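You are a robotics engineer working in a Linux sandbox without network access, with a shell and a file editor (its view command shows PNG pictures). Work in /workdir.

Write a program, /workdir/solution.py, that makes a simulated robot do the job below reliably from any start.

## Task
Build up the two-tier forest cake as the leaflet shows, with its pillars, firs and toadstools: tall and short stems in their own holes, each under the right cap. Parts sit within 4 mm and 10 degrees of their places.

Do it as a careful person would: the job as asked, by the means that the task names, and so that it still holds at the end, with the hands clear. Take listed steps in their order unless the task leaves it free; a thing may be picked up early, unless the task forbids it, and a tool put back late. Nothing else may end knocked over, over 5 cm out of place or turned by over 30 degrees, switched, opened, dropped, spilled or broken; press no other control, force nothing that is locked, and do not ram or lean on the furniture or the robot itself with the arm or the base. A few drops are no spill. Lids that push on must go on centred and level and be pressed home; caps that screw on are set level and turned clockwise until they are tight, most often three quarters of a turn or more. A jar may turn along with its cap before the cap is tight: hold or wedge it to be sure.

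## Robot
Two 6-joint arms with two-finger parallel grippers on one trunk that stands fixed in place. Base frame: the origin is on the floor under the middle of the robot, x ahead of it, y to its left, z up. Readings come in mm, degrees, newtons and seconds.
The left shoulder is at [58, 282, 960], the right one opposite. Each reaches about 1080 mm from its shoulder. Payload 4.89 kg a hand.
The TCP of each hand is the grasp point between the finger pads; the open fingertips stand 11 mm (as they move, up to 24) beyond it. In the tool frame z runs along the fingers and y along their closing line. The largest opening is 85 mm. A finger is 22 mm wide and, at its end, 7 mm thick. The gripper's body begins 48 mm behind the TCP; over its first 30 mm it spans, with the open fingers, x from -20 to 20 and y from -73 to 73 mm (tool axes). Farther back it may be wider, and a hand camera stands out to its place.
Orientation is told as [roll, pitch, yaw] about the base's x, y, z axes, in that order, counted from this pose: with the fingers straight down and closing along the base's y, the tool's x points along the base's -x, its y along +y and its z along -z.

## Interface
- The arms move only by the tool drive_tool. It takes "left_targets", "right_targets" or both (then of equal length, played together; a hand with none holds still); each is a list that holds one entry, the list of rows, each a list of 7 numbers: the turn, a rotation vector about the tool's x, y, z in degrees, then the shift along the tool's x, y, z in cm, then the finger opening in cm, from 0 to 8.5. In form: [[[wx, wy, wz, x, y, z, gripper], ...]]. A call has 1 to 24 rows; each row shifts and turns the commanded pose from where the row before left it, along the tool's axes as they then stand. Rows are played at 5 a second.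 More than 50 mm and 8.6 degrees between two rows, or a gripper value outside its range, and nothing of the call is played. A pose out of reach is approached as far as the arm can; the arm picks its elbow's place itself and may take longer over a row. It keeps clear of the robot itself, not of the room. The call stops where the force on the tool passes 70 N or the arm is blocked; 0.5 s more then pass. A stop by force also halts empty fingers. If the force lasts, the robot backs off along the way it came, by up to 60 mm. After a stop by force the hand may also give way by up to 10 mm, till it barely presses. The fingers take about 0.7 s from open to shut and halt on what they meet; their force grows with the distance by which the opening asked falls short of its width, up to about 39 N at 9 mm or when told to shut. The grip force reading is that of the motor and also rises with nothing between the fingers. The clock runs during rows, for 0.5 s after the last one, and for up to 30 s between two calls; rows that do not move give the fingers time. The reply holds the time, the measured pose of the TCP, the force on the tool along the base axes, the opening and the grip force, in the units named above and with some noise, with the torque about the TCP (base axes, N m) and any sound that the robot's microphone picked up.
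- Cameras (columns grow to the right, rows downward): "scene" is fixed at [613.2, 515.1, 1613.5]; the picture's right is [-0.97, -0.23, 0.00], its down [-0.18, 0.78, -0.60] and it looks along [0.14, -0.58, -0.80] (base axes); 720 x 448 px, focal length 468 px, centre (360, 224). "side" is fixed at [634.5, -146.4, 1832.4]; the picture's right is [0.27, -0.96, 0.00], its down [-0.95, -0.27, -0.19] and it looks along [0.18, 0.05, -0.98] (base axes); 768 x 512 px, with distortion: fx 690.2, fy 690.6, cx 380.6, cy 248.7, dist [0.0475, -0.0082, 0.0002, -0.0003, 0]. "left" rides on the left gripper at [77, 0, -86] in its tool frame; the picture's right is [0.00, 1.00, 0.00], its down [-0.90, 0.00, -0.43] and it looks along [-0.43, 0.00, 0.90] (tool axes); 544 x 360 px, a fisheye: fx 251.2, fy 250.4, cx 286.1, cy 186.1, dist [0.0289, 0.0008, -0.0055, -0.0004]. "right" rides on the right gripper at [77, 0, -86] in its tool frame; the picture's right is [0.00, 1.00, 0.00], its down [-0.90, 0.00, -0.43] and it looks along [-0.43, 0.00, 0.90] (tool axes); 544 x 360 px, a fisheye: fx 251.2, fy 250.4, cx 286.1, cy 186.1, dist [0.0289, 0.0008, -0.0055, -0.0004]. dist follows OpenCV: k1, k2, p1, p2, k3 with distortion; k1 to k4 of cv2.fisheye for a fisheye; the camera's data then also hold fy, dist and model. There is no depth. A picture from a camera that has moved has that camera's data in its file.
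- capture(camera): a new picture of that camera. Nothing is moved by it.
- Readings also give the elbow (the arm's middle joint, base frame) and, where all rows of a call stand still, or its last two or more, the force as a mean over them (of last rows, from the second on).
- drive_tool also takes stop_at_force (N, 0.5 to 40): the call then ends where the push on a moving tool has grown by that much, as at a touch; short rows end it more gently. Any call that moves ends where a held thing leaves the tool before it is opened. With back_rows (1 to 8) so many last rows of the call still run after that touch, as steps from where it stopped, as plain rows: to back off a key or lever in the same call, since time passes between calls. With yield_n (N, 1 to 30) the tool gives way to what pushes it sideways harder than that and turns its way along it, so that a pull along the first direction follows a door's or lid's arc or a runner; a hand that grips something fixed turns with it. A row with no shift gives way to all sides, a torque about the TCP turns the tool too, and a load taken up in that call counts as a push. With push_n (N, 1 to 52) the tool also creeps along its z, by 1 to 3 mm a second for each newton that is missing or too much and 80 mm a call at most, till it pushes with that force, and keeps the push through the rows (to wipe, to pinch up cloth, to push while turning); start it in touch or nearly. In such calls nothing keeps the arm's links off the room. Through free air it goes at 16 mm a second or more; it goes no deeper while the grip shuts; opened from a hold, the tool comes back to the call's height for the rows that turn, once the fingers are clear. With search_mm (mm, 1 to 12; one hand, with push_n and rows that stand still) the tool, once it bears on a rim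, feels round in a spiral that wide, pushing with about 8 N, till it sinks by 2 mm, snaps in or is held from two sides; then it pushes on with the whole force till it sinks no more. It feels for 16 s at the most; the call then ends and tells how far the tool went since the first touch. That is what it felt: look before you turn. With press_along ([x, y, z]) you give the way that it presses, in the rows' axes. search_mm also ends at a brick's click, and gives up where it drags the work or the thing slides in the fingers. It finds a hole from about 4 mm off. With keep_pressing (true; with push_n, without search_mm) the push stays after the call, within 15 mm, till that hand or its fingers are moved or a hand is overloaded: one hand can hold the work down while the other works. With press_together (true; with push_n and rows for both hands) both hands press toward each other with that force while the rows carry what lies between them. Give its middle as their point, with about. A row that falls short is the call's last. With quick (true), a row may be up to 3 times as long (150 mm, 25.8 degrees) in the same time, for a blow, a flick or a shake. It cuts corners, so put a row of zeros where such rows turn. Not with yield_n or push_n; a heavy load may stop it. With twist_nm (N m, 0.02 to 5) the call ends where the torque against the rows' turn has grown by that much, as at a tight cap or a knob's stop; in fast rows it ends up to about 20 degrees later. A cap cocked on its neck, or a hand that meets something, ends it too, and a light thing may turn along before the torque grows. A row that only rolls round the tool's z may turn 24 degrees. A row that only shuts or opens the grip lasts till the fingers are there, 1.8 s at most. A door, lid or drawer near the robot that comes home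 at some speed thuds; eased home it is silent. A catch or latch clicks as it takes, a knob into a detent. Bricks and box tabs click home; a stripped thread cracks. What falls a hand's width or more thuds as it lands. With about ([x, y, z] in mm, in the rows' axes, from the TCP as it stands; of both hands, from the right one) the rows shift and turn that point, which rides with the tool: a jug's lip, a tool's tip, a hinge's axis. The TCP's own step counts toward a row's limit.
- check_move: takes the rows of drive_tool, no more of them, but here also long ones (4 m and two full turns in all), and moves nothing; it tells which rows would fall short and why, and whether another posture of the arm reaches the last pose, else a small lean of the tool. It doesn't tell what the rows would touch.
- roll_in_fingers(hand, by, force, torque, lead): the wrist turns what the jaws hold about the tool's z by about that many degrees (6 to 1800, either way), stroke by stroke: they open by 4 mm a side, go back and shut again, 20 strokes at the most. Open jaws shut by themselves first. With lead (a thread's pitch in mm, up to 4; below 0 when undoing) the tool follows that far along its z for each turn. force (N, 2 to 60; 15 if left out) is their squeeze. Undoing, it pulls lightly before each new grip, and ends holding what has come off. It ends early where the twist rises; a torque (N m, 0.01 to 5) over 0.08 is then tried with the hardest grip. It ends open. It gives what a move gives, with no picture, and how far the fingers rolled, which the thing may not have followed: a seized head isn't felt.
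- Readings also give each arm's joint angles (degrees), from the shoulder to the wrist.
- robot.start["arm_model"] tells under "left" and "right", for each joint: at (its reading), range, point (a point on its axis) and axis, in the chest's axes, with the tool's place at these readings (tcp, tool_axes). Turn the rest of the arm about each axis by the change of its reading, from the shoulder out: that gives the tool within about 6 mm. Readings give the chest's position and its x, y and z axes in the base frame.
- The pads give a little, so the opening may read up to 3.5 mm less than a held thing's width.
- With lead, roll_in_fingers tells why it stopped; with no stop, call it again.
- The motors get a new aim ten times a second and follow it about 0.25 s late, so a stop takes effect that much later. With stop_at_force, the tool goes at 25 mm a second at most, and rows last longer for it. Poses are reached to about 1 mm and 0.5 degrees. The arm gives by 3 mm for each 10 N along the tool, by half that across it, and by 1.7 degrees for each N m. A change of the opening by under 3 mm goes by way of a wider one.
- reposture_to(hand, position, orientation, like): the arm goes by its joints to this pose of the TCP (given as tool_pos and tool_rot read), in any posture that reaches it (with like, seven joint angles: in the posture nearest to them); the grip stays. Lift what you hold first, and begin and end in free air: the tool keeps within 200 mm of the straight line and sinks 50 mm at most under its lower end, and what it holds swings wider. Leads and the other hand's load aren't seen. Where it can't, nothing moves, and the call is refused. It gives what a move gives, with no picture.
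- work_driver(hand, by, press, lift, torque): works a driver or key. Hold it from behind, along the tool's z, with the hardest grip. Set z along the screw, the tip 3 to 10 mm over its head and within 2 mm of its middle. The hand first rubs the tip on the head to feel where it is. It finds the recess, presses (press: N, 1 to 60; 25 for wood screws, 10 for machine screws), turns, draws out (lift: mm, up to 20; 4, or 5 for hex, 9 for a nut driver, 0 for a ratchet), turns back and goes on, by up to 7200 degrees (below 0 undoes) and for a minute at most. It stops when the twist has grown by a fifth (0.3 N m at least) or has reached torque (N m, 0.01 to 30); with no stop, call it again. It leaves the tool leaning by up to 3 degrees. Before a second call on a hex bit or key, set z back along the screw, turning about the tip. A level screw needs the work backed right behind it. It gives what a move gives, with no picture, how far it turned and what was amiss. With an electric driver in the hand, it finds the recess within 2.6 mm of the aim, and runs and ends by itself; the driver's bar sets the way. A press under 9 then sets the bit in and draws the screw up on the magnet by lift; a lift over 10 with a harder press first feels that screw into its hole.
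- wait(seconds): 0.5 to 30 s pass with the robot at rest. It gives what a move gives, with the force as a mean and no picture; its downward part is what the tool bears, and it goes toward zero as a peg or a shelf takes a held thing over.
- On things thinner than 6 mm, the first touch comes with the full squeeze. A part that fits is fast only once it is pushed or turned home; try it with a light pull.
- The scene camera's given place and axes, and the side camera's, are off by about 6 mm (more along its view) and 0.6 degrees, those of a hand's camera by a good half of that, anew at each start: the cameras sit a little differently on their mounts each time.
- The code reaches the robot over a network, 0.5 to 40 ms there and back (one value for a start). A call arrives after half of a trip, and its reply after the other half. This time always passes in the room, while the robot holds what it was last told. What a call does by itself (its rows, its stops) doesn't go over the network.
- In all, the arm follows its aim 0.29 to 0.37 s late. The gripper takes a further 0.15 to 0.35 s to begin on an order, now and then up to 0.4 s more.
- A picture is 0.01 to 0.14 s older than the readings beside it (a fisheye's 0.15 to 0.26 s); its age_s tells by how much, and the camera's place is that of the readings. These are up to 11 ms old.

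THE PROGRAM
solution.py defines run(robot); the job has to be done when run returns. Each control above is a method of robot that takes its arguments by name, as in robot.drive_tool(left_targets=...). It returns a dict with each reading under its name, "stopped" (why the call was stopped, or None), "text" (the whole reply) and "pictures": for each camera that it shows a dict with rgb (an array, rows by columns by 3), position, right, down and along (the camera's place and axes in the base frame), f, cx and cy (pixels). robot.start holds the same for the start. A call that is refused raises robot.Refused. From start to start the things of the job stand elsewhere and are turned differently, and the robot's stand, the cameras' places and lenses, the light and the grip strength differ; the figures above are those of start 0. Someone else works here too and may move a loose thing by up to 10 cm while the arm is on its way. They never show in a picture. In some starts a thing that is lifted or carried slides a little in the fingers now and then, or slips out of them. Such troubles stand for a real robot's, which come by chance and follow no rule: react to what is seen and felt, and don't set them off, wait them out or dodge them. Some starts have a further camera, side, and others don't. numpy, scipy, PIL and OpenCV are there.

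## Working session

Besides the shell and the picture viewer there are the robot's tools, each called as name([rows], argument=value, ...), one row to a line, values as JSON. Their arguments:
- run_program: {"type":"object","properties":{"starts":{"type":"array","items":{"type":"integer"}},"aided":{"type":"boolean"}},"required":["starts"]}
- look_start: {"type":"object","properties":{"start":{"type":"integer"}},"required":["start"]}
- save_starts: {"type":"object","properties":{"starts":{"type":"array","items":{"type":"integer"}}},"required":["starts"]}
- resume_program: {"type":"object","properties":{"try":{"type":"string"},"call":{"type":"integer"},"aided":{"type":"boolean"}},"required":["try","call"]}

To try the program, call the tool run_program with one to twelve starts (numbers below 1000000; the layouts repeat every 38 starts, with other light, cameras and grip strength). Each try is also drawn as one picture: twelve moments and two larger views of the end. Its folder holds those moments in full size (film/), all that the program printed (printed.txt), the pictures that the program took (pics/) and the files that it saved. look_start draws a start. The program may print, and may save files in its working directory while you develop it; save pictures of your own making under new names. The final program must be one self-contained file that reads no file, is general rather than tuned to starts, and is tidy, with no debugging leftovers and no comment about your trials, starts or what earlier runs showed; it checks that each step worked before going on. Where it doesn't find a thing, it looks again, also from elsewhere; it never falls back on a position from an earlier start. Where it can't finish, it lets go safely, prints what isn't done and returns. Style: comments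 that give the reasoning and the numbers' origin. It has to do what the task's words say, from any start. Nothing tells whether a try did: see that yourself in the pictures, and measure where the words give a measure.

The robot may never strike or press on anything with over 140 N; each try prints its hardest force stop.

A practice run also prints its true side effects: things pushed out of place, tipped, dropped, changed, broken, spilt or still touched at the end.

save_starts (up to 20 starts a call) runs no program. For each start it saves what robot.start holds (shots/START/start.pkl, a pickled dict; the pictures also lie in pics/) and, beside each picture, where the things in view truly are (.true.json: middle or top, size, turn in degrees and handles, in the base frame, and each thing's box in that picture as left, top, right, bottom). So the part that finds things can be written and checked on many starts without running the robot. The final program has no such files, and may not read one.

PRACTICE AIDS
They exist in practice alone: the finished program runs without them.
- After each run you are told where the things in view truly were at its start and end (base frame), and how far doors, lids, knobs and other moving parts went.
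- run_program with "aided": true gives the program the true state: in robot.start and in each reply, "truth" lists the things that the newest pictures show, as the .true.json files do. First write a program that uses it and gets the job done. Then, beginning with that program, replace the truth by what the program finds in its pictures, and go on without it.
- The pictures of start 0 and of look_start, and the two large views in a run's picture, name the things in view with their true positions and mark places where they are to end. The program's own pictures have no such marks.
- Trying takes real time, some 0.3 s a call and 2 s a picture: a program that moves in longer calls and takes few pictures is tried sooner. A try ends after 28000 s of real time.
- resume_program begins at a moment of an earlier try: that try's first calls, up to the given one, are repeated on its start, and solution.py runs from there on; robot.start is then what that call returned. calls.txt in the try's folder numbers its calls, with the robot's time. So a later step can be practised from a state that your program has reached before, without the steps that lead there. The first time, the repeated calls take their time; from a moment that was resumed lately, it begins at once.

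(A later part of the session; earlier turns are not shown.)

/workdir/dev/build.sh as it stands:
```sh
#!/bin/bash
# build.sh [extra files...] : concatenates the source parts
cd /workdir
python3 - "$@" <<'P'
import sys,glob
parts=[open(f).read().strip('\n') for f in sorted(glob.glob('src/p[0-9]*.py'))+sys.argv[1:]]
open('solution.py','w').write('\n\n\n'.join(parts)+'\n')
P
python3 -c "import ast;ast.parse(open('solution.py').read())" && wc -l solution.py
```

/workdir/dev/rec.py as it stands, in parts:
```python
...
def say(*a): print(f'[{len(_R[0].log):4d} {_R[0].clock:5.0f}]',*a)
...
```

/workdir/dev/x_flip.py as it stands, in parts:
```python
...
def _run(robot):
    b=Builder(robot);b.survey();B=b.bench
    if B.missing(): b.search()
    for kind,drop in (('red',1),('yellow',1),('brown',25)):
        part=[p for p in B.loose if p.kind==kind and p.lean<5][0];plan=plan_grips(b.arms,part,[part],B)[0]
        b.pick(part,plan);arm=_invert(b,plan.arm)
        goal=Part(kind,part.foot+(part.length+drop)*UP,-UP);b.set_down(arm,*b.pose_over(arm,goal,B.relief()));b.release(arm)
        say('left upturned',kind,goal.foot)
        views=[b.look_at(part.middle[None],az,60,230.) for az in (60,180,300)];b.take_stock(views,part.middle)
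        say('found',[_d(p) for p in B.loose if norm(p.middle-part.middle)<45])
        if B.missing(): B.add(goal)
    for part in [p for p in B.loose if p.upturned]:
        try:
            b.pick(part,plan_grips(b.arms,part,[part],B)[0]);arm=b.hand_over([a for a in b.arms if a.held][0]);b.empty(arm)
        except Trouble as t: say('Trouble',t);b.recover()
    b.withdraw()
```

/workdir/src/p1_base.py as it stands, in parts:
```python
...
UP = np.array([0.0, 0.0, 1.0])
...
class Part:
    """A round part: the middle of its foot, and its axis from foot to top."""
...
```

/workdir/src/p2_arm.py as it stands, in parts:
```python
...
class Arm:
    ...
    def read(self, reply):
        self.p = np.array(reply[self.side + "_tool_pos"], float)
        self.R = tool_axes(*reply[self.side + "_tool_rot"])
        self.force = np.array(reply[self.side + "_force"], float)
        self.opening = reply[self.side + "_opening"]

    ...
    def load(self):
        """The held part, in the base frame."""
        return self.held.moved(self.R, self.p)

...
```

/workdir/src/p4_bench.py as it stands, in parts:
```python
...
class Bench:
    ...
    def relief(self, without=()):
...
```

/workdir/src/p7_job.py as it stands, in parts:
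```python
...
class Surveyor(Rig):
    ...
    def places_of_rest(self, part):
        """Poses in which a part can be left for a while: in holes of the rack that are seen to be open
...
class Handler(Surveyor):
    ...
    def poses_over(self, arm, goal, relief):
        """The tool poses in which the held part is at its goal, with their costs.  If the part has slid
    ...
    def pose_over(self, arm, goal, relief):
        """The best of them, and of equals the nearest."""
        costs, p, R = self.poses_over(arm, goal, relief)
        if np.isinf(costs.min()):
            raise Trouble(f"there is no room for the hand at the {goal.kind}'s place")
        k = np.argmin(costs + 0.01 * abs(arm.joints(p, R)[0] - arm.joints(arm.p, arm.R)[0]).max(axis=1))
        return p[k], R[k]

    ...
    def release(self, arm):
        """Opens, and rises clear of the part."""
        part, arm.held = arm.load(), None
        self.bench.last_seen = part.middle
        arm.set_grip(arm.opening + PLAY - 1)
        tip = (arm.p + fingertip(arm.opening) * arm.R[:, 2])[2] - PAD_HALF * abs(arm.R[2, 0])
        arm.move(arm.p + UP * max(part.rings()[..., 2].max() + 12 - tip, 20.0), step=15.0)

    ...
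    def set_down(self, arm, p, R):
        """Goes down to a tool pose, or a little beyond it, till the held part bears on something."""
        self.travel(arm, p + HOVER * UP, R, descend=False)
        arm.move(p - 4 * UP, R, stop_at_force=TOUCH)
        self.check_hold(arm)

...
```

View /workdir/runs/021_start162/film.png

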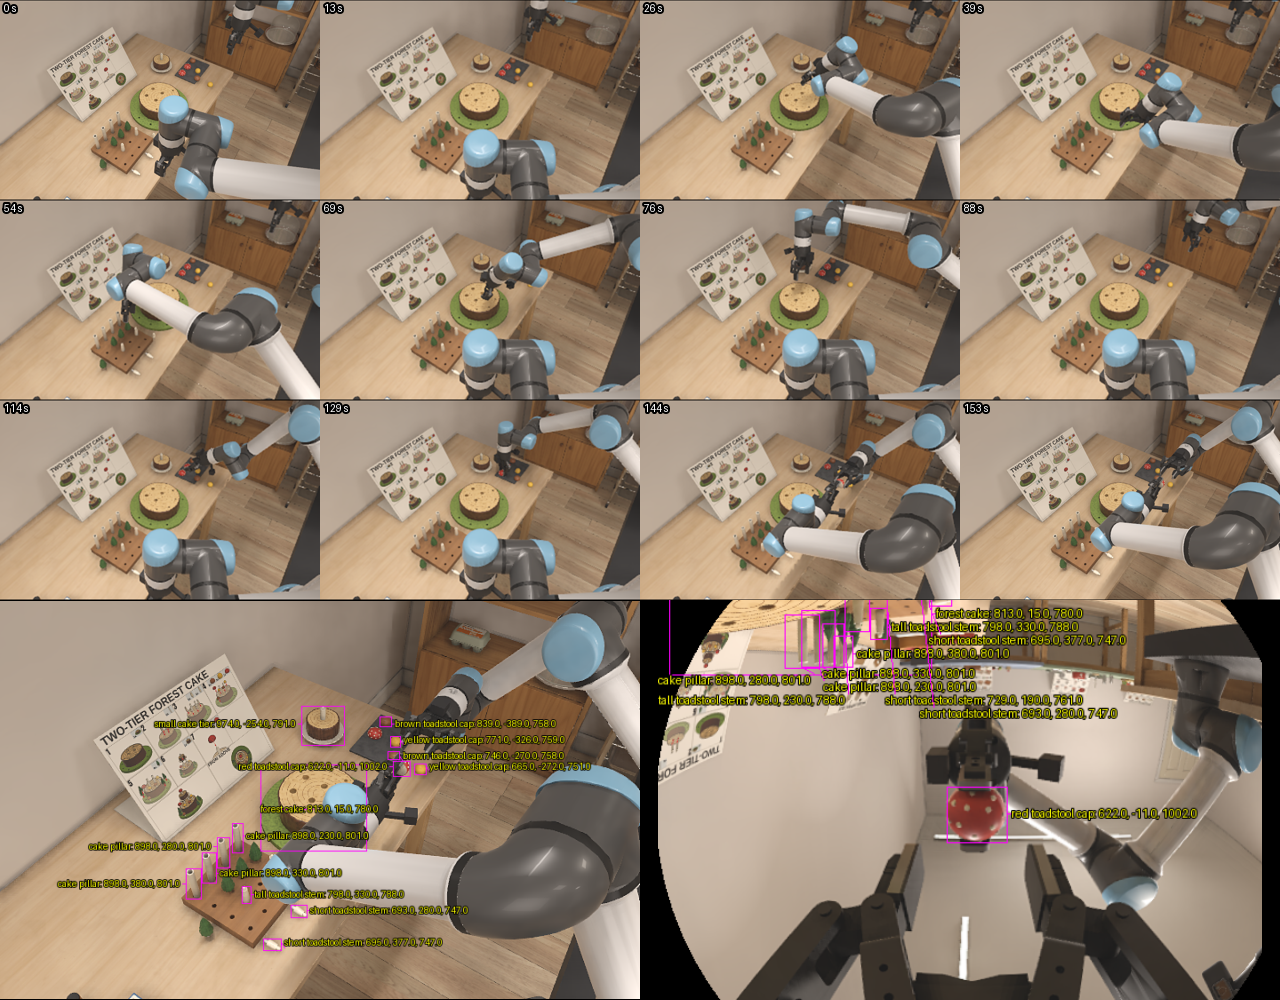

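```bash
cd /workdir && python3 - <<'E'
s=open('dev/x_flip.py').read()
a="""        goal=Part(kind,part.foot+(part.length+drop)*UP,-UP);b.set_down(arm,*b.pose_over(arm,goal,B.relief()));b.release(arm)
        say('left upturned',kind,goal.foot)
"""
b="""        relief=B.relief()
        goal=min((Part(kind,pl.foot+(part.length+drop)*UP,-UP) for pl in b.places_of_rest(part)),key=lambda g:b.poses_over(arm,g,relief)[0].min())
        b.set_down(arm,*b.pose_over(arm,goal,B.relief()));b.release(arm);part=goal
        say('left upturned',kind,goal.foot)
"""
assert a in s
open('dev/x_flip.py','w').write(s.replace(a,b))
E
dev/build.sh dev/rec.py dev/x_flip.py
```

```text
2223 solution.py
```

run_program(starts=[162,217,205], aided=true)

```text
start 162: the program ran to its end; ended at 159 s after 96 calls; force stops 0; side effects: fc cap is still touched; picture: runs/022_start162/film.png
truly, at the start (base frame, mm): forest cake middle [813.0, 15.0, 780.0], turned -90.0 degrees; cake pillar middle [898.0, 380.0, 801.0], turned -90.0 degrees; cake pillar middle [898.0, 330.0, 801.0], turned -90.0 degrees; cake pillar middle [898.0, 280.0, 801.0], turned -90.0 degrees; cake pillar middle [898.0, 230.0, 801.0], turned -90.0 degrees; small cake tier middle [974.0, -254.0, 791.0], turned 76.0 degrees; tall toadstool stem middle [798.0, 330.0, 788.0], turned -90.0 degrees; red toadstool cap middle [839.0, -261.0, 758.0], turned -90.0 degrees; short toadstool stem middle [695.0, 377.0, 747.0], turned 105.0 degrees; yellow toadstool cap middle [771.0, -326.0, 759.0], turned -90.0 degrees; short toadstool stem middle [729.0, 190.0, 761.0], turned -94.0 degrees; brown toadstool cap middle [839.0, -389.0, 758.0], turned -90.0 degrees; tall toadstool stem middle [798.0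, 230.0, 788.0], turned -90.0 degrees; yellow toadstool cap middle [665.0, -272.0, 751.0], turned -68.0 degrees; short toadstool stem middle [693.0, 280.0, 747.0], turned -94.0 degrees; brown toadstool cap middle [746.0, -270.0, 758.0], turned 48.0 degrees
truly, at the end (base frame, mm): forest cake middle [813.0, 15.0, 780.0], turned -90.0 degrees; cake pillar middle [898.0, 380.0, 801.0], turned -90.0 degrees; cake pillar middle [898.0, 330.0, 801.0], turned -90.0 degrees; cake pillar middle [898.0, 280.0, 801.0], turned -90.0 degrees; cake pillar middle [898.0, 230.0, 801.0], turned -90.0 degrees; small cake tier middle [995.0, -304.0, 791.0], turned 77.0 degrees; tall toadstool stem middle [798.0, 330.0, 788.0], turned -90.0 degrees; red toadstool cap middle [619.0, -12.0, 1001.0], turned 0.0 degrees; short toadstool stem middle [695.0, 377.0, 747.0], turned 105.0 degrees; yellow toadstool cap middle [771.0, -326.0, 759.0], turned -90.0 degrees; short toadstool stem middle [729.0, 190.0, 761.0], turned -94.0 degrees; brown toadstool cap middle [839.0, -389.0, 758.0], turned -90.0 degrees; tall toadstool stem middle [798.0, 230.0, 788.0], turned -90.0 degrees; yellow toadstool cap middle [665.0, -272.0, 751.0], turned -68.0 degrees; short toadstool stem middle [693.0, 280.0, 747.0], turned -94.0 degrees; brown toadstool cap middle [746.0, -270.0, 758.0], turned 48.0 degrees

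start 217: the program ran to its end; ended at 161 s after 99 calls; force stops 0; side effects: none; picture: runs/022_start217/film.png
truly, at the start (base frame, mm): forest cake middle [854.0, -38.0, 780.0], turned -92.0 degrees; cake pillar middle [844.0, 309.0, 801.0], turned -101.0 degrees; cake pillar middle [835.0, 259.0, 801.0], turned -101.0 degrees; cake pillar middle [826.0, 210.0, 801.0], turned -101.0 degrees; cake pillar middle [816.0, 161.0, 801.0], turned -101.0 degrees; small cake tier middle [930.0, -294.0, 791.0], turned -70.0 degrees; tall toadstool stem middle [737.0, 278.0, 788.0], turned -101.0 degrees; red toadstool cap middle [737.0, -295.0, 758.0], turned -74.0 degrees; short toadstool stem middle [739.0, 422.0, 761.0], turned 39.0 degrees; yellow toadstool cap middle [688.0, -375.0, 759.0], turned -74.0 degrees; short toadstool stem middle [669.0, 189.0, 777.0], turned -101.0 degrees; brown toadstool cap middle [771.0, -418.0, 758.0], turned -74.0 degrees; tall toadstool stem middle [718.0, 180.0, 788.0], turned -101.0 degrees; yellow toadstool cap middle [706.0, -437.0, 759.0], turned -74.0 degrees; short toadstool stem middle [678.0, 238.0, 777.0], turned -101.0 degrees; brown toadstool cap middle [671.0, -314.0, 758.0], turned -74.0 degrees
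truly, at the end (base frame, mm): forest cake middle [854.0, -38.0, 780.0], turned -92.0 degrees; cake pillar middle [844.0, 309.0, 801.0], turned -101.0 degrees; cake pillar middle [835.0, 259.0, 801.0], turned -101.0 degrees; cake pillar middle [826.0, 210.0, 801.0], turned -101.0 degrees; cake pillar middle [816.0, 161.0, 801.0], turned -101.0 degrees; small cake tier middle [930.0, -294.0, 791.0], turned -70.0 degrees; tall toadstool stem middle [737.0, 278.0, 788.0], turned -101.0 degrees; red toadstool cap middle [737.0, -295.0, 758.0], turned -74.0 degrees; short toadstool stem middle [739.0, 422.0, 761.0], turned 39.0 degrees; yellow toadstool cap middle [688.0, -375.0, 759.0], turned -74.0 degrees; short toadstool stem middle [669.0, 189.0, 777.0], turned -101.0 degrees; brown toadstool cap middle [771.0, -418.0, 758.0], turned -74.0 degrees; tall toadstool stem middle [718.0, 180.0, 788.0], turned -101.0 degrees; yellow toadstool cap middle [706.0, -437.0, 759.0], turned -74.0 degrees; short toadstool stem middle [678.0, 238.0, 777.0], turned -101.0 degrees; brown toadstool cap middle [671.0, -314.0, 758.0], turned -74.0 degrees

start 205: the program ran to its end; ended at 162 s after 93 calls; force stops 0; side effects: fc cap is still touched; picture: runs/022_start205/film.png
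truly, at the start (base frame, mm): forest cake middle [814.0, 20.0, 780.0], turned 8.0 degrees; cake pillar middle [911.0, 381.0, 801.0], turned -89.0 degrees; cake pillar middle [912.0, 331.0, 801.0], turned -89.0 degrees; cake pillar middle [912.0, 281.0, 801.0], turned -89.0 degrees; cake pillar middle [913.0, 231.0, 801.0], turned -89.0 degrees; small cake tier middle [870.0, -247.0, 791.0], turned -76.0 degrees; tall toadstool stem middle [812.0, 330.0, 788.0], turned -89.0 degrees; red toadstool cap middle [742.0, -254.0, 758.0], turned -99.0 degrees; short toadstool stem middle [708.0, 400.0, 761.0], turned -102.0 degrees; yellow toadstool cap middle [665.0, -307.0, 759.0], turned -99.0 degrees; short toadstool stem middle [763.0, 229.0, 777.0], turned -89.0 degrees; brown toadstool cap middle [722.0, -380.0, 758.0], turned -99.0 degrees; tall toadstool stem middle [813.0, 230.0, 788.0], turned -89.0 degrees; yellow toadstool cap middle [655.0, -370.0, 759.0], turned -99.0 degrees; short toadstool stem middle [708.0, 265.0, 747.0], turned -88.0 degrees; brown toadstool cap middle [637.0, -232.0, 756.0], turned -106.0 degrees
truly, at the end (base frame, mm): forest cake middle [814.0, 20.0, 780.0], turned 8.0 degrees; cake pillar middle [911.0, 381.0, 801.0], turned -89.0 degrees; cake pillar middle [912.0, 331.0, 801.0], turned -89.0 degrees; cake pillar middle [912.0, 281.0, 801.0], turned -89.0 degrees; cake pillar middle [913.0, 231.0, 801.0], turned -89.0 degrees; small cake tier middle [870.0, -247.0, 791.0], turned -76.0 degrees; tall toadstool stem middle [812.0, 330.0, 788.0], turned -89.0 degrees; red toadstool cap middle [742.0, -254.0, 758.0], turned -99.0 degrees; short toadstool stem middle [708.0, 400.0, 761.0], turned -102.0 degrees; yellow toadstool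 cap middle [665.0, -307.0, 759.0], turned -99.0 degrees; short toadstool stem middle [763.0, 229.0, 777.0], turned -89.0 degrees; brown toadstool cap middle [722.0, -380.0, 758.0], turned -99.0 degrees; tall toadstool stem middle [813.0, 230.0, 788.0], turned -89.0 degrees; yellow toadstool cap middle [655.0, -370.0, 759.0], turned -99.0 degrees; short toadstool stem middle [708.0, 265.0, 747.0], turned -88.0 degrees; brown toadstool cap middle [637.0, -232.0, 756.0], turned -106.0 degrees
```

```bash
cd /workdir && for s in 162 217 205; do echo == $s; grep -v '^$' runs/022_start$s/printed.txt | cut -c1-220 | tail -18; done; cat src/p6_plan.py
```

```text
== 162
[  64    97] stock cake [812.7  15.  269.9] built 0 loose 20 missing {}
[  64    97] table [ 597. -450.   inf   inf]
[  64    97] PICK red [ 838 -262  748] lean 0 sc 0.50 r tilt 0@8 (-4,7) cost 9
[  76   125]   got d [ 0.1 -0.2  0.7] sc 0.00 open 40.5
[  85   140]   gauge d [-1.5  0.1  1.4] ang 0.8 sc 0.57 sight 1.6 eye [-18 170 -79]
[  90   146] meet None
[  91   148] width 40.0 [ 3.4  1.8 -0.3]
Traceback (most recent call last):
  File "solution.py", line 2188, in run
    try: _run(r)
         ~~~~^^^
  File "solution.py", line 2213, in _run
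    goal=min((Part(kind,pl.foot+(part.length+drop)*UP,-UP) for pl in b.places_of_rest(part)),key=lambda g:b.poses_over(arm,g,relief)[0].min())
ValueError: min() iterable argument is empty
calls 96 pics 24 cpu 18 MB 290
== 217
[  64    98] stock cake [852.8 -37.8 268.4] built 0 loose 20 missing {}
[  64    98] table [ 598.5 -499.5    inf    inf]
[  64    98] PICK red [ 753 -357  748] lean 0 sc 0.53 r tilt 0@8 (0,7) cost 9
[  79   128]   got d [ 0.2 -0.1 -0.2] sc 0.00 open 41.7
[  88   142]   gauge d [-3.2  0.1  0.7] ang 11.5 sc 0.58 sight 1.6 eye [-80 168   0]
[  93   147] meet None
[  94   149] width 0.1 [-0.8  0.2 -0.3]
Traceback (most recent call last):
  File "solution.py", line 2188, in run
    try: _run(r)
         ~~~~^^^
  File "solution.py", line 2213, in _run
    goal=min((Part(kind,pl.foot+(part.length+drop)*UP,-UP) for pl in b.places_of_rest(part)),key=lambda g:b.poses_over(arm,g,relief)[0].min())
ValueError: min() iterable argument is empty
calls 99 pics 24 cpu 16 MB 290
== 205
[  64   102] stock cake [814.   19.3   7.8] built 0 loose 20 missing {}
[  64   102] table [ 597. -450.   inf   inf]
[  64   102] PICK red [ 732 -317  748] lean 0 sc 0.51 r tilt 0@8 (4,7) cost 9
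[  74   129]   got d [0.7 0.1 0.4] sc 0.00 open 41.3
[  83   144]   gauge d [-0.4  0.1 -1.1] ang 0.6 sc 0.63 sight 1.6 eye [-78 167   1]
[  88   151] meet None
[  89   153] width 41.1 [0.9 0.  0. ]
Traceback (most recent call last):
  File "solution.py", line 2188, in run
    try: _run(r)
         ~~~~^^^
  File "solution.py", line 2213, in _run
    goal=min((Part(kind,pl.foot+(part.length+drop)*UP,-UP) for pl in b.places_of_rest(part)),key=lambda g:b.poses_over(arm,g,relief)[0].min())
ValueError: min() iterable argument is empty
calls 93 pics 24 cpu 17 MB 288
# ---------------------------------------------------------------------------------------------
# Planning grips
# ---------------------------------------------------------------------------------------------
# The heights over its foot at which each kind may be gripped, the better first; a fir's are its rims.
GRIP_HEIGHTS = {"pillar": (98.0,), "tall": (36.0, 28.0), "short": (26.0, 24.0), "fir": (28.0, 43.5, 58.4), "tier": (80.0,),
                **dict.fromkeys(CAPS, (6.5, 8.5))}
# Where on the pad that point may lie: across the pad, and back from its end.  Near a corner it holds
# less well, but only there can a slanting finger take what lies close to the table.
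PAD_SPOTS = [(0.0, 11.0), (0.0, 7.0), (0.0, 4.5)] + [(side * x, back) for x, back in ((4, 7), (6, 5), (7.5, 3.5)) for side in (1, -1)]
PLAY = 9.0          # the fingers open by so much more than a part is wide
FLOOR_GAP = 0.7     # left under the fingertips
DROP = 5.5          # where the fingertips meet the floor, a peg may be left to fall so far into its hole
ROOM_COSTS = np.array([np.inf, 14.0, 6.0, 2.0, 0.0])
AZIMUTHS = np.arange(0.0, 360.0, 15.0)

Grip = collections.namedtuple("Grip", "cost held width opening height style skew", defaults=(0.0, None, 0.0))
Plan = collections.namedtuple("Plan", "cost arm grip azimuth", defaults=(np.inf, None, None, None))


@functools.lru_cache(maxsize=None)
def grips(kind, upturned=False):
    """The ways to hold a kind of part, the best first.  Its axis lies between the pads, and may slant
    to either side of the fingers' direction; a slant costs, as the part is then pressed in sideways."""
    shape, found = Part(kind, np.zeros(3)), []
    for tilt, (rank, height), (x, back) in itertools.product(range(-90, 91, 10), enumerate(GRIP_HEIGHTS[kind]), PAD_SPOTS):
        axis, width = turn([0.0, tilt, 0.0]) @ (UP if upturned else -UP), 2 * shape.radius(height)
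        held = Part(kind, np.array([x, 0.0, fingertip(width) - back]) - height * axis, axis)
        heights = np.arange(0.0, shape.length)
        between = heights[(abs(held.at(heights)[:, 0]) < PAD_HALF) & (held.at(heights)[:, 2] < fingertip(width))]
        widest = shape.radius(between).max()
        if 2 * widest < width + 1.8:      # else the pads would meet a wider place first
            # A stem that still widens where it leaves the pads is squeezed out, the more the flatter it crosses their end.
            wedge = max(shape.radius(between[0] - 1) - widest, 0) / max(-axis[2], 0.3) if kind in ("tall", "short") else 0
            cost = 40 / min(back, PAD_HALF - abs(x)) + 2 * rank + min(abs(tilt) / 20, 3.3) ** 2 + 500 * wedge ** 2
            found.append(Grip(cost, held, width, width + PLAY, height, (kind, tilt, height)))
    return sorted(found, key=lambda grip: grip.cost)


def skew_grips(kind):
    """Grips for a lying part that the hand cannot meet squarely: opened wider, the fingers turn it as they shut."""
    found = [grip._replace(cost=grip.cost + 0.3 * abs(skew) + reach / 10, skew=skew, style=(kind, skew),
                           opening=(grip.width + 2 * reach * heading(abs(skew))[1]) / heading(skew)[0] + PLAY)
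             for grip in grips(kind) for skew in (-45, -30, -15, 15, 30, 45) for reach in (12, 22)
             if abs(grip.style[1]) >= 40 and grip.height == GRIP_HEIGHTS[kind][0]]
    return sorted((grip for grip in found if grip.opening < FULL_OPENING), key=lambda grip: grip.cost)


def as_gripped(part, grip):
    """The part as it lies once the fingers have shut."""
    pivot, rotation = part.at(grip.height), turn(grip.skew * UP)
    return part.moved(rotation, pivot - rotation @ pivot)


def poses_for(held, part, azimuths):
    """Tool poses that bring a held part onto a part's pose, turned about its axis by the azimuths."""
    first = unit(np.cross([0.0, 1.0, 0.0], held.axis))
    closing = heading(azimuths)[..., :2] @ np.array(across(part.axis))
    axis = np.broadcast_to(part.axis, closing.shape)
    R = np.stack([np.cross(closing, axis), closing, axis], -1) @ np.array([first, np.cross(held.axis, first), held.axis])
    return part.foot - R @ held.foot, R


def rate_poses(arm, grip, part, azimuths, bench, relief, give=2.0):
    """Tool poses for taking or leaving a part at each azimuth, coming from above, and what they cost;
    inf where it cannot be done.  The hand stays higher by up to give mm where the floor is in its way,
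    and for what lies flat it goes down as far as the floor allows."""
    p, R = poses_for(grip.held, part, azimuths)
    tips = np.stack(combinations((-PAD_HALF, PAD_HALF), np.array([-0.5, 0.5]) * (grip.width + 7), fingertip(grip.width)), -1)
    tips = tips @ np.swapaxes(R, -1, -2) + p[:, None]
    rise = np.max(bench.floor(tips) + FLOOR_GAP - tips[..., 2], axis=1).clip(-2.5 if 45 < part.lean < 135 else 0.0)
    p = p + np.outer(rise, UP)
    costs, slack = np.full(len(p), np.inf), arm.joints(p, R)[1]
    k = np.flatnonzero((slack > SLACK) & (rise < give))
    if len(k):
        fingers, rest, balls = arm.body(p[k], R[k], grip.opening)
        load = grip.held.rings(12.0, 6).reshape(-1, 3) @ np.swapaxes(R[k], -1, -2) + p[k, None]
        lift = np.maximum(relief.lift(np.concatenate([fingers, rest, load], axis=1), balls), 35.0)
        slack = np.minimum(slack[k], arm.joints(p[k] + lift[:, None] * UP, R[k])[1])
        costs[k] = (ROOM_COSTS[relief.room(fingers, rest, balls)] + np.where(slack > SLACK, 30 / np.maximum(slack, SLACK), np.inf)
                    + 10 * (rise[k].clip(0) / give) ** 2 + 10 * abs(R[k, 2, 1])    # fingers that close level press nothing sideways
                    + 0.03 * np.maximum(-arm.sign * (p[k] - 200 * R[k, :, 2])[:, 1], 0))    # leaves the other arm its side
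    return costs, p, R


def plan_grips(arms, part, goals, bench, limit=np.inf, skew=False):
    """For each goal, the best plan to take a part there: the arm, the grip, and its azimuth at the part.
    It has no arm if there is none that costs less than the limit."""
    relief, plans = bench.relief([] if skew else [part]), [Plan(limit)] * len(goals)
    for grip, arm in itertools.product(skew_grips(part.kind) if skew else grips(part.kind, part.upturned), arms):
        if all(plan.cost < grip.cost for plan in plans):
            break
        gripped = as_gripped(part, grip)
        surface = gripped.rings(8.0, 6)
        if skew and np.any(bench.floor(surface) > surface[..., 2] + 2):     # it has no room to turn
            continue
        taking = grip.cost + 5 * arm.setbacks[grip.style] + rate_poses(arm, grip, gripped, AZIMUTHS, bench, relief)[0]
        for k, goal in enumerate(goals):
            if taking.min() < plans[k].cost:
                leaving = rate_poses(arm, grip, goal, AZIMUTHS, bench, relief, DROP)[0]
                # The tier's pegs are hidden till it is lifted, so some turn in every quarter has to be open.
                total = taking.min() + (leaving.reshape(4, -1).min(axis=0).max() if part.kind == "tier" else leaving.min())
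                if total < plans[k].cost:
                    plans[k] = Plan(total, arm, grip, AZIMUTHS[taking.argmin()])
    return plans
```

View /workdir/runs/022_start217/film.png

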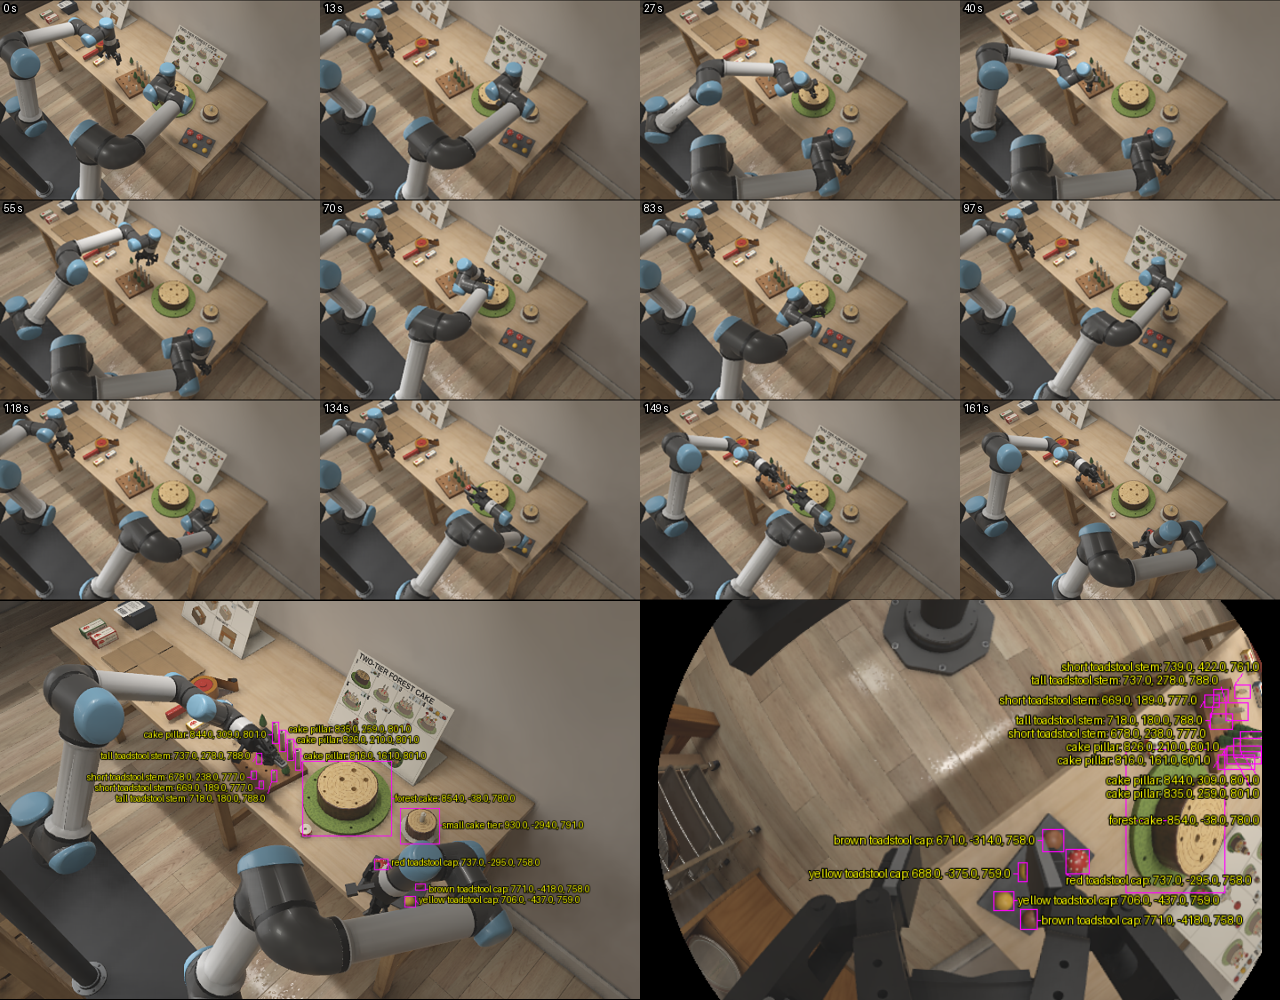

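```bash
cd /workdir && cat src/p4_bench.py | sed -n 120,299p; tail -22 runs/022_start217/calls.txt | cut -c1-200
```

```text
        heights = self.floor(GRID)
        slices = [np.vstack(pair) for part in self.parts(without) for rings in [part.rings(3.0, 24)]
                  for pair in zip(rings, rings[1:])]
        layer = np.zeros_like(heights)
        for points in sorted(slices, key=lambda points: points[:, 2].max()):
            cv2.fillConvexPoly(layer, cv2.convexHull(np.stack(cells(points)[::-1], -1)), points[:, 2].max())
        heights = np.maximum(heights, layer)
        # Away from the job's things the table has not been looked at closely, so it counts as taken:
        # by boxes and the like, and behind the cake by the leaflet, which leans back and is 280 high.
        self.known |= heights > TABLE
        known = self.known.copy()
        for part in without:
            known[cells(part.rings())] = True
        distance = CELL * cv2.distanceTransform((~known).astype(np.uint8), cv2.DIST_L2, 5).clip(0, 1000)
        behind = GRID[..., 0].astype(np.float32) - (self.cake[0] + 185.0 if self.cake is not None else 900.0)
        unknown = np.maximum(np.clip(2 * (distance - 90), 0, 65), np.clip(2 * np.minimum(behind, distance - 15), 0, 280))
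        unknown[GRID[..., 0] < self.table[0, 0] - 15] = 0       # nothing stands in front of the table
        if not self.surveyed:
            unknown = np.maximum(unknown, 120.0)    # as high as a pillar in the rack
        return Relief(np.maximum(heights, TABLE + unknown).astype(np.float32))


# ---------------------------------------------------------------------------------------------
# Getting about
# ---------------------------------------------------------------------------------------------
ARM_GAP = 30.0      # kept between the two arms; the robot itself stops them at about 10
ASTRAY = 15.0       # a long move ends up to 10 mm off, as the arm sags differently at its two ends
SLACK = 4.0         # degrees kept from the joints' ends
PARKING = np.array([480.0, 520.0, 1050.0])      # of the left hand: clear of the table and of all that the other arm does


class Rig:
    """The two arms over the bench.  One of them is parked, unless it comes to look at a part that the
    other holds.  It then leaves first, by the way it came, so that the arms never get entangled."""

    def __init__(self, robot):
        self.arms = []
        self.arms += [Arm(robot, side, self.arms) for side in ("left", "right")]
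        self.bench = Bench()
        self.visitor = None     # the arm that has come to look

    def other(self, arm):
        return self.arms[arm is self.arms[0]]

    def gap_to_other(self, arm):
        """A function that tells how near an arm in some tool poses comes to the other one, up to ARM_GAP.
        An arm that holds a part is about to go down and then up."""
        other, radii = self.other(arm), (0.0, LINK_RADIUS)
        rises = np.linspace(-80 if other.held.kind == "pillar" else -30, 50, 5) if other.held else np.zeros(1)
        trees = [cKDTree(points.reshape(-1, 3)) for points in other.cloud(other.p + np.outer(rises, UP), np.array([other.R] * len(rises)))]

        def gap(p, R):
            points, balls = arm.cloud(p, R)
            return np.min([tree.query(spots, distance_upper_bound=ARM_GAP + mine + theirs)[0].min(axis=-1) - mine - theirs
                           for spots, mine in zip((points[:, ::2], balls), radii) for tree, theirs in zip(trees, radii)],
                          axis=0).clip(None, ARM_GAP)

        return gap

    def route(self, arm, p, R, relief, least=ARM_GAP, slack=0.0):
        """Poses that lead from above the arm's pose to above a goal and keep at least some gap to the
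        other arm and some slack in the joints, or None.  The joints turn evenly, so none runs into its
        end; the hand rises once, as far as it has to, and sinks once."""
        t, ends = np.linspace(0, 1, 90), np.array([arm.p, arm.p, p, p])
        outward, gap, best = (ends - arm.base) * [1, 1, 0], self.gap_to_other(arm), None
        for draw, tuck, lean in ((0, 0, 0), (0, 25, 0), (90, 0, 0), (180, 0, 0), (180, 35, 0), (0, 0, 15), (0, 0, 30)):
            # An outstretched arm cannot rise: it then bends its elbow on the way, first draws the hand
            # straight in, or leans the fingers outward, which brings the wrist nearer.
            stops = ends - unit(outward) * np.minimum([0, draw, draw, 0], (norm(outward) - 550).clip(0))[:, None]
            leaned = turn(np.cross(unit(outward), UP) * np.array([0, lean, lean, 0])[:, None]) @ [arm.R, arm.R, R, R]
            share = draw / 1000 + lean / 150
            q, ticks = arm.joints(stops, leaned)[0], [0, share, 1 - share, 1]
            q = np.stack([np.interp(t, ticks, angles) for angles in q.T], -1)
            places, axes, _ = arm.chain(q + tuck * np.outer(np.sin(np.pi * t), [0, -0.5, 1, 0.5, 0, 0]))
            heights = np.maximum(places[:, 2] + relief.lift(*arm.cloud(places, axes)),
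                                 np.linspace(arm.p[2], p[2], len(t)))
            heights = maximum_filter1d(heights, 3)
            places[:, 2] = np.minimum(np.maximum.accumulate(heights), np.maximum.accumulate(heights[::-1])[::-1])
            if arm.joints(places, axes)[1].min() > slack:
                nearest = gap(np.vstack([np.linspace(arm.p, places[0], 4), places[::2], np.linspace(places[-1], p, 4)]),
                              np.concatenate([[arm.R] * 4, axes[::2], [R] * 4])).min()
                if nearest >= least:
                    best, least = (places, axes), nearest
                if nearest >= ARM_GAP:
                    break
        return best

    def drive(self, arm, p, R, relief, descend=True):
        """Takes a hand to a pose, or to the end of the route straight above it."""
        # If need be, the elbow gives the last degrees that planning does not count on.
        route = self.route(arm, p, R, relief, ARM_GAP / 3) or self.route(arm, p, R, relief, ARM_GAP / 3, -7.0)
        if route is None:
            raise Trouble(f"the {arm.side} arm finds no way to {p.round()}")
        places, axes = route
        # Rows of at most 35 mm and 7.5 degrees; the robot rounds corners, which the margins allow for.
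        rotations = Rotation.from_matrix(axes)
        turns = np.degrees((rotations[1:] * rotations[:-1].inv()).magnitude())
        clock = np.r_[0, np.cumsum(np.maximum(norm(np.diff(places, axis=0)) / 35, turns / 7.5) + 1e-6)]
        ticks = np.linspace(0, clock[-1], int(clock[-1]) + 2)[1:]
        rows = zip(np.stack([np.interp(ticks, clock, v) for v in places.T], -1), Slerp(clock, rotations)(ticks).as_matrix())
        stop = (places[0, 2] - arm.p[2] > 2 and arm.move(places[0])) or arm.follow(rows)
        if not stop and descend and norm(arm.p - places[-1]) < ASTRAY and places[-1, 2] - p[2] > 2:
            stop, places = arm.move(p, R), [p]
        if stop or norm(arm.p - places[-1]) > ASTRAY:
            raise Trouble(f"the {arm.side} arm did not get to its goal: {stop or 'it fell short'}")

    def park(self, arm):
        if self.visitor not in (None, arm):
            self.park(self.visitor)
        place = PARKING * [1, arm.sign, 1]
        if norm(arm.p - place) > 20:
            self.drive(arm, place, tool_axes(0, 0, 0), self.bench.relief())
        self.visitor = None

    def make_room(self, arm):
        """Gets ready for an arm to set out: the other is parked, or else this one sets out from its parking."""
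        self.park(arm if self.other(arm).held else self.other(arm))

    def travel(self, arm, p, R, relief=None, descend=True):
        self.make_room(arm)
        self.visitor = arm if self.other(arm).held else None
        self.drive(arm, p, R, relief or self.bench.relief(), descend)

    def shoot(self, arm):
        """A picture from a hand where it stands, with the hands that may hide things in it."""
        view = arm.look()
        view.hands = [(hand_boxes(a.opening)[:IN_SIGHT if a is arm else None], a.p, a.R) for a in self.arms]
        return view

    def vantage(self, arm, points, cost, distance, without, relief):
        """A tool pose from which the arm's camera sees points, or None.  cost rates the directions from
        the points to the camera; 1 weighs as much as a degree off the ideal direction."""
        other, target = self.other(arm), points.mean(axis=0)
        # The target shows above the picture's middle, away from the fingers, by the angle "raised".
        azimuth, elevation, twist, stretch, raised = combinations(
            np.arange(0, 360, 15), (-30, -15, 0, 15, 25, 35, 45, 60, 75, 89), np.arange(0, 360, 30), (1.0, 1.25, 1.55), (8, 24))
        outward = heading(azimuth) * np.cos(np.radians(elevation))[:, None] + np.outer(np.sin(np.radians(elevation)), UP)
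        right = heading(azimuth + 90)
        aim = np.stack([right, np.cross(right, outward), -outward], -1)
        R = aim @ turn(np.outer(twist, UP)) @ turn(np.outer(raised, [-1, 0, 0])) @ CAMERA_AXES.T
        eyes = target + distance * stretch[:, None] * outward
        p = eyes - R @ CAMERA
        q, slack = arm.joints(p, R)
        costs = (cost(outward) + 60 * (stretch - 1) + 0.06 * abs(q - arm.joints(arm.p, arm.R)[0]).max(axis=1)
                 + 0.5 * np.maximum(angle_between(R[..., 2], -UP) - 60, 0) + (0.1 if other.held else 0.6) * raised)
        order = np.flatnonzero(slack > 2 * SLACK)
        order = order[np.argsort(costs[order])]
        gap, best, unseen, blocked = self.gap_to_other(arm), (np.inf, None), {}, 0
        for batch in np.array_split(order, len(order) // 100 + 1):
            if not len(batch) or costs[batch[0]] > best[0] or blocked > 40:
                break
            batch = batch[relief.lift(*arm.cloud(p[batch], R[batch])) < 0]
            for k in batch[gap(p[batch], R[batch]) >= ARM_GAP] if len(batch) else []:
                key = tuple(eyes[k].round())
                if key not in unseen:
                    hidden = self.bench.hidden(eyes[k], points, without)
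                    unseen[key] = np.mean(hidden | boxes_block(hand_boxes(other.opening), other.p, other.R, eyes[k], points))
                if costs[k] + 150 * unseen[key] < best[0]:
                    if self.route(arm, p[k], R[k], relief):
                        best = (costs[k] + 150 * unseen[key], (p[k], R[k]))
                    else:
                        blocked += 1
        return best[1]

    def observe(self, arms, points, cost, distance=200.0, without=()):
        """A picture of points from the first of some arms whose camera gets to see them well."""
        relief = self.bench.relief()
        for arm in arms:
            self.make_room(arm)
            pose = self.vantage(arm, points, cost, distance, without, relief)
            if pose:
                self.travel(arm, *pose, relief)
                return self.shoot(arm)
        raise Trouble(f"no camera gets to see {points.mean(axis=0).round()}")


def looking_from(azimuth, elevation):
    """A cost for Rig.vantage that asks for one direction."""
    ideal = heading(azimuth) * np.cos(np.radians(elevation)) + UP * np.sin(np.radians(elevation))
    return lambda outward: angle_between(outward, ideal)
78 125.4 s drive_tool
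79 128.0 s drive_tool
80 128.8 s drive_tool
81 129.8 s drive_tool
82 134.0 s drive_tool
83 136.1 s drive_tool
84 139.8 s drive_tool
85 140.7 s drive_tool
86 140.7 s capture
87 141.6 s drive_tool
88 141.6 s capture
89 143.3 s drive_tool
90 144.2 s drive_tool
91 145.1 s drive_tool
92 146.0 s drive_tool
93 146.9 s drive_tool
94 149.2 s drive_tool
95 151.0 s drive_tool
96 152.1 s drive_tool
97 157.8 s drive_tool
98 160.0 s drive_tool
99 161.0 s drive_tool
```

```bash
cd /workdir && cat dev/look.py; python3 - <<'E'
import pickle,numpy as np
np.set_printoptions(precision=1,suppress=True,linewidth=200)
for s,a in ((217,84),(162,88),(205,86)):
    log=pickle.load(open(f'runs/022_start{s}/log.pk','rb'))
    print('==',s)
    for i,(n,kw,q) in enumerate(log):
        if i>=a:
            side='left' if 'left_targets' in kw else 'right' if 'right_targets' in kw else None
            if side: print(i+1,n,side,len(kw[side+'_targets'][0]),q[side+'_tool_pos'],q[side+'_tool_rot'],q[side+'_opening'],q[side+'_force'],q['stopped'],[l[:150] for l in q['text'].split('\n') if not l.startswith(('left_','right_','chest','clock','truth'))][:3])
            else: print(i+1,n,kw)
E
```

```text
exec(open('/workdir/dev/data.py').read())
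def mk(t):
    if t is None: return None
    p=Part(*t[:3]) if t[3] is None else Tier(*t[1:4]);p.score=t[4];return p
class Run:
    def __init__(s,d):
        s.d='/workdir/runs/'+d;s.start=pickle.load(open(s.d+'/start.pk','rb'));s.log=pickle.load(open(s.d+'/log.pk','rb'));s.Refused=Exception
        s.caps=[k for k,(n,_,_) in enumerate(s.log,1) if n=='capture']
        fs=sorted((f for f in glob.glob(s.d+'/pics/*.png') if '/000_' not in f),key=lambda f:int(os.path.basename(f).split('_')[0]));s.files=dict(zip(s.caps,fs))
    def before(s,k,n=2): return [c for c in s.caps if c<=k][-n:]
    def rig(s,k):
        k=s.before(k,1)[0];b=Builder(s);st=s.log[k-1][2]['state'];B=b.bench
        B.cake=st['cake'];B.trays={n:Tray(n,p) for n,p in st['trays'].items()};B.loose=[mk(t) for t in st['loose']];B.built={SEATS[i]:mk(t) for i,t in st['built'].items()};B.tried=collections.Counter(SEATS[i] for i in st['tried']);B.surveyed=True;B.table=st.get('table',B.table)
        for a,(m,t,h,g) in zip(b.arms,st['arms']): a.mount,a.tint,a.held,a.grip=m,t,mk(h),g
        q=[q for _,_,q in s.log[:k] if 'left_tool_pos' in q][-1];[a.read(q) for a in b.arms];return b
    def view(s,k,like=None):
        b=s.rig(k);n,kw,q=s.log[k-1];i=int(kw['camera']=='right');a=b.arms[i];c=(like or b).arms[i]
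        v=View(dict(q['pictures'][a.side],rgb=cv2.imread(s.files[k])[...,::-1].copy()),c.mount,c.tint);v.hide_hand(a);v.side=a.side;v.k=k
        v.hands=[(hand_boxes(x.opening)[:9 if x is a else None],x.p,x.R) for x in b.arms];return v
    def views(s,k,n=2): return [s.view(c) for c in s.before(k,n)]
    def truth(s,k): return s.log[s.before(k,1)[0]-1][2].get('truth',[])
    def text(s,k): return [l for l in s.log[k-1][2]['text'].split('\n') if not l.startswith(('chest','truth'))]
def bright(im): return np.clip(im*(190/max(np.percentile(im,95),60)),0,255).astype(np.uint8)
def calls(r,a,b):
    for k in range(a,b+1):
        n,kw,q=r.log[k-1]
        if n=='capture': print(k,'capture',kw['camera']);continue
        s='left' if 'left_targets' in kw else 'right';rows=np.array(kw[s+'_targets'][0])
        print(k,s[0],len(rows),f'g{rows[-1,6]*10:.0f}',*[f'{x}={y}' for x,y in kw.items() if 'targ' not in x],q['clock'],q[s+'_tool_pos'],q[s+'_tool_rot'],q[s+'_force'],q[s+'_opening'],*[l[:130] for l in r.text(k) if not l.startswith(('left_','right_','left joints','right joints','clock'))])
== 217
85 drive_tool left 1 [662.2, 76.8, 1002.8] [-90.0, -0.2, -0.1] 50.3 [-0.5, 0.0, -0.1] None ["left joints allow a turn about the tool's z of: [90.0, -280.0]"]
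86 capture {'camera': 'left'}
87 drive_tool right 1 [662.0, -23.7, 1001.2] [-112.2, -89.8, -157.8] 41.7 [0.3, -0.9, 0.4] None ["right joints allow a turn about the tool's z of: [190.0, -190.0]"]
88 capture {'camera': 'right'}
89 drive_tool left 2 [662.4, 73.8, 1003.4] [-89.5, -0.2, -0.2] 50.3 [0.2, -1.0, -1.2] None ["left hand out of reach, approached as far as the arm can: row 1 (row 1: the arm can't take that pose from this posture; short by 18.0 mm and 5.0 degre", "left joints allow a turn about the tool's z of: [110.0, -260.0]"]
90 drive_tool left 2 [662.7, 73.1, 1003.6] [-89.4, -0.2, -0.1] 50.3 [-0.4, 0.9, 0.2] None ["left hand out of reach, approached as far as the arm can: row 1 (row 1: the arm can't take that pose from this posture; short by 18.0 mm and 5.0 degre", "left joints allow a turn about the tool's z of: [110.0, -260.0]"]
91 drive_tool left 2 [662.1, 71.0, 1004.0] [-89.1, -0.2, -0.3] 50.3 [0.4, -0.1, 0.0] None ["left hand out of reach, approached as far as the arm can: row 1 (row 1: the arm can't take that pose from this posture; short by 16.0 mm and 5.0 degre", "left joints allow a turn about the tool's z of: [120.0, -250.0]"]
92 drive_tool left 2 [661.8, 68.7, 1003.5] [-88.6, -0.2, -0.4] 50.3 [-0.3, -0.1, -0.4] None ["left hand out of reach, approached as far as the arm can: row 1 (row 1: the arm can't take that pose from this posture; short by 16.0 mm and 5.0 degre", "left joints allow a turn about the tool's z of: [130.0, -240.0]"]
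93 drive_tool left 2 [662.1, 66.1, 1004.5] [-88.1, -0.1, -0.2] 50.3 [0.1, 0.0, 0.1] None ["left hand out of reach, approached as far as the arm can: row 1 (row 1: the arm can't take that pose from this posture; short by 28.0 mm and 5.0 degre", "left joints allow a turn about the tool's z of: [140.0, -230.0]"]
94 drive_tool left 4 [662.1, 66.4, 1004.5] [-88.1, -0.2, -0.1] 0.1 [-0.8, 0.2, -0.3] None ["left joints allow a turn about the tool's z of: [140.0, -230.0]"]
95 drive_tool right 4 [662.0, -23.6, 1001.2] [-112.2, -89.8, -157.8] 51.0 [-0.4, 1.0, -0.1] None ["right joints allow a turn about the tool's z of: [190.0, -190.0]", 'heard: thud']
96 drive_tool right 2 [662.8, -93.2, 1001.2] [-111.9, -89.8, -158.1] 51.0 [0.1, 0.2, -0.8] None ["right joints allow a turn about the tool's z of: [180.0, -180.0]"]
97 drive_tool right 24 [524.5, -313.6, 1032.5] [-14.3, 45.7, -89.2] 51.0 [-0.4, -0.3, -0.2] None ["right joints allow a turn about the tool's z of: [300.0, -40.0]"]
98 drive_tool right 13 [501.8, -426.0, 1042.6] [13.2, 16.7, -31.6] 51.0 [-0.1, 0.3, 0.6] None ['right hand out of reach, approached as far as the arm can: row 8 (row 8: joint 6 at its end (1 is at the shoulder); short by 6.0 mm and 3.0 degrees)', "right joints allow a turn about the tool's z of: [350.0, 0.0]"]
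99 drive_tool right 6 [502.3, -426.2, 1042.8] [12.5, 16.0, -31.4] 51.0 [0.3, 0.5, -0.7] None ['right hand out of reach, approached as far as the arm can: row 1 (row 1: joint 6 at its end (1 is at the shoulder); short by 14.0 mm and 6.0 degrees)', "right joints allow a turn about the tool's z of: [350.0, 0.0]"]
== 162
89 drive_tool left 1 [620.9, 36.3, 1001.1] [-90.0, -74.9, -0.6] 50.5 [0.9, 0.2, -0.5] None ["left joints allow a turn about the tool's z of: [240.0, -360.0]"]
90 drive_tool left 1 [619.7, 5.7, 1001.7] [-91.8, -75.2, 1.1] 50.5 [-0.3, 0.0, 0.3] None ["left joints allow a turn about the tool's z of: [30.0, -340.0]"]
91 drive_tool left 4 [620.7, 6.3, 1001.3] [-91.8, -75.2, 1.2] 40.0 [3.4, 1.8, -0.3] None ["left joints allow a turn about the tool's z of: [30.0, -340.0]"]
92 drive_tool right 4 [624.5, -26.1, 1000.1] [-90.0, -15.1, -179.6] 50.8 [-0.1, 0.1, -1.0] None ["right joints allow a turn about the tool's z of: [280.0, -120.0]"]
93 drive_tool right 2 [626.5, -94.2, 1000.7] [-90.0, -15.1, -179.7] 50.8 [-0.4, -0.2, -0.6] None ["right joints allow a turn about the tool's z of: [250.0, -100.0]"]
94 drive_tool right 24 [504.2, -375.5, 1037.0] [19.9, 24.5, -28.9] 50.8 [-0.5, -0.2, 0.0] None ['right hand out of reach, approached as far as the arm can: row 22 (row 22: joint 6 at its end (1 is at the shoulder); short by 6.0 mm and 2.0 degrees)', "right joints allow a turn about the tool's z of: [350.0, 0.0]"]
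95 drive_tool right 4 [503.8, -377.1, 1036.0] [19.6, 24.0, -29.1] 50.8 [0.3, -0.7, 0.4] None ['right hand out of reach, approached as far as the arm can: row 1 (row 1: joint 6 at its end (1 is at the shoulder); short by 22.0 mm and 7.0 degrees)', "right joints allow a turn about the tool's z of: [350.0, 0.0]"]
96 drive_tool right 7 [504.1, -379.0, 1036.7] [18.7, 23.4, -28.9] 50.8 [-0.2, -0.1, 0.1] None ['right hand out of reach, approached as far as the arm can: row 1 (row 1: joint 6 at its end (1 is at the shoulder); short by 18.0 mm and 6.0 degrees)', "right joints allow a turn about the tool's z of: [350.0, 0.0]"]
== 205
87 drive_tool left 1 [623.7, 36.5, 998.7] [-90.1, -0.1, 0.6] 50.2 [0.0, -0.2, -0.2] None ["left joints allow a turn about the tool's z of: [140.0, -280.0]"]
88 drive_tool left 1 [623.8, 6.2, 999.7] [-90.1, -0.1, 0.6] 50.2 [0.0, 0.0, 0.0] None ["left joints allow a turn about the tool's z of: [100.0, -260.0]"]
89 drive_tool left 4 [623.8, 6.4, 999.2] [-90.0, -0.1, 0.5] 41.1 [0.9, 0.0, 0.0] None ["left joints allow a turn about the tool's z of: [100.0, -260.0]"]
90 drive_tool right 4 [624.2, -23.5, 1002.3] [-72.7, -89.6, 162.6] 50.3 [-0.1, -0.4, 0.9] None ["right joints allow a turn about the tool's z of: [200.0, -180.0]"]
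91 drive_tool right 2 [624.2, -93.3, 1002.2] [-76.5, -89.6, 166.4] 50.3 [-0.8, -0.4, -0.5] None ["right joints allow a turn about the tool's z of: [180.0, -180.0]"]
92 drive_tool right 20 [494.0, -461.4, 1050.3] [13.3, 0.5, 17.7] 50.3 [0.2, -1.2, 0.1] None ['right hand out of reach, approached as far as the arm can: row 18 (row 18: joint 4 at its end (1 is at the shoulder); short by 20.0 mm and 7.0 degrees', "right joints allow a turn about the tool's z of: [40.0, -300.0]"]
93 drive_tool right 3 [493.9, -465.7, 1051.2] [12.7, 0.9, 16.7] 50.3 [0.8, 0.3, -0.8] None ['right hand out of reach, approached as far as the arm can: row 1 (row 1: joint 4 at its end (1 is at the shoulder); short by 17.0 mm and 6.0 degrees)', "right joints allow a turn about the tool's z of: [40.0, -310.0]"]
```

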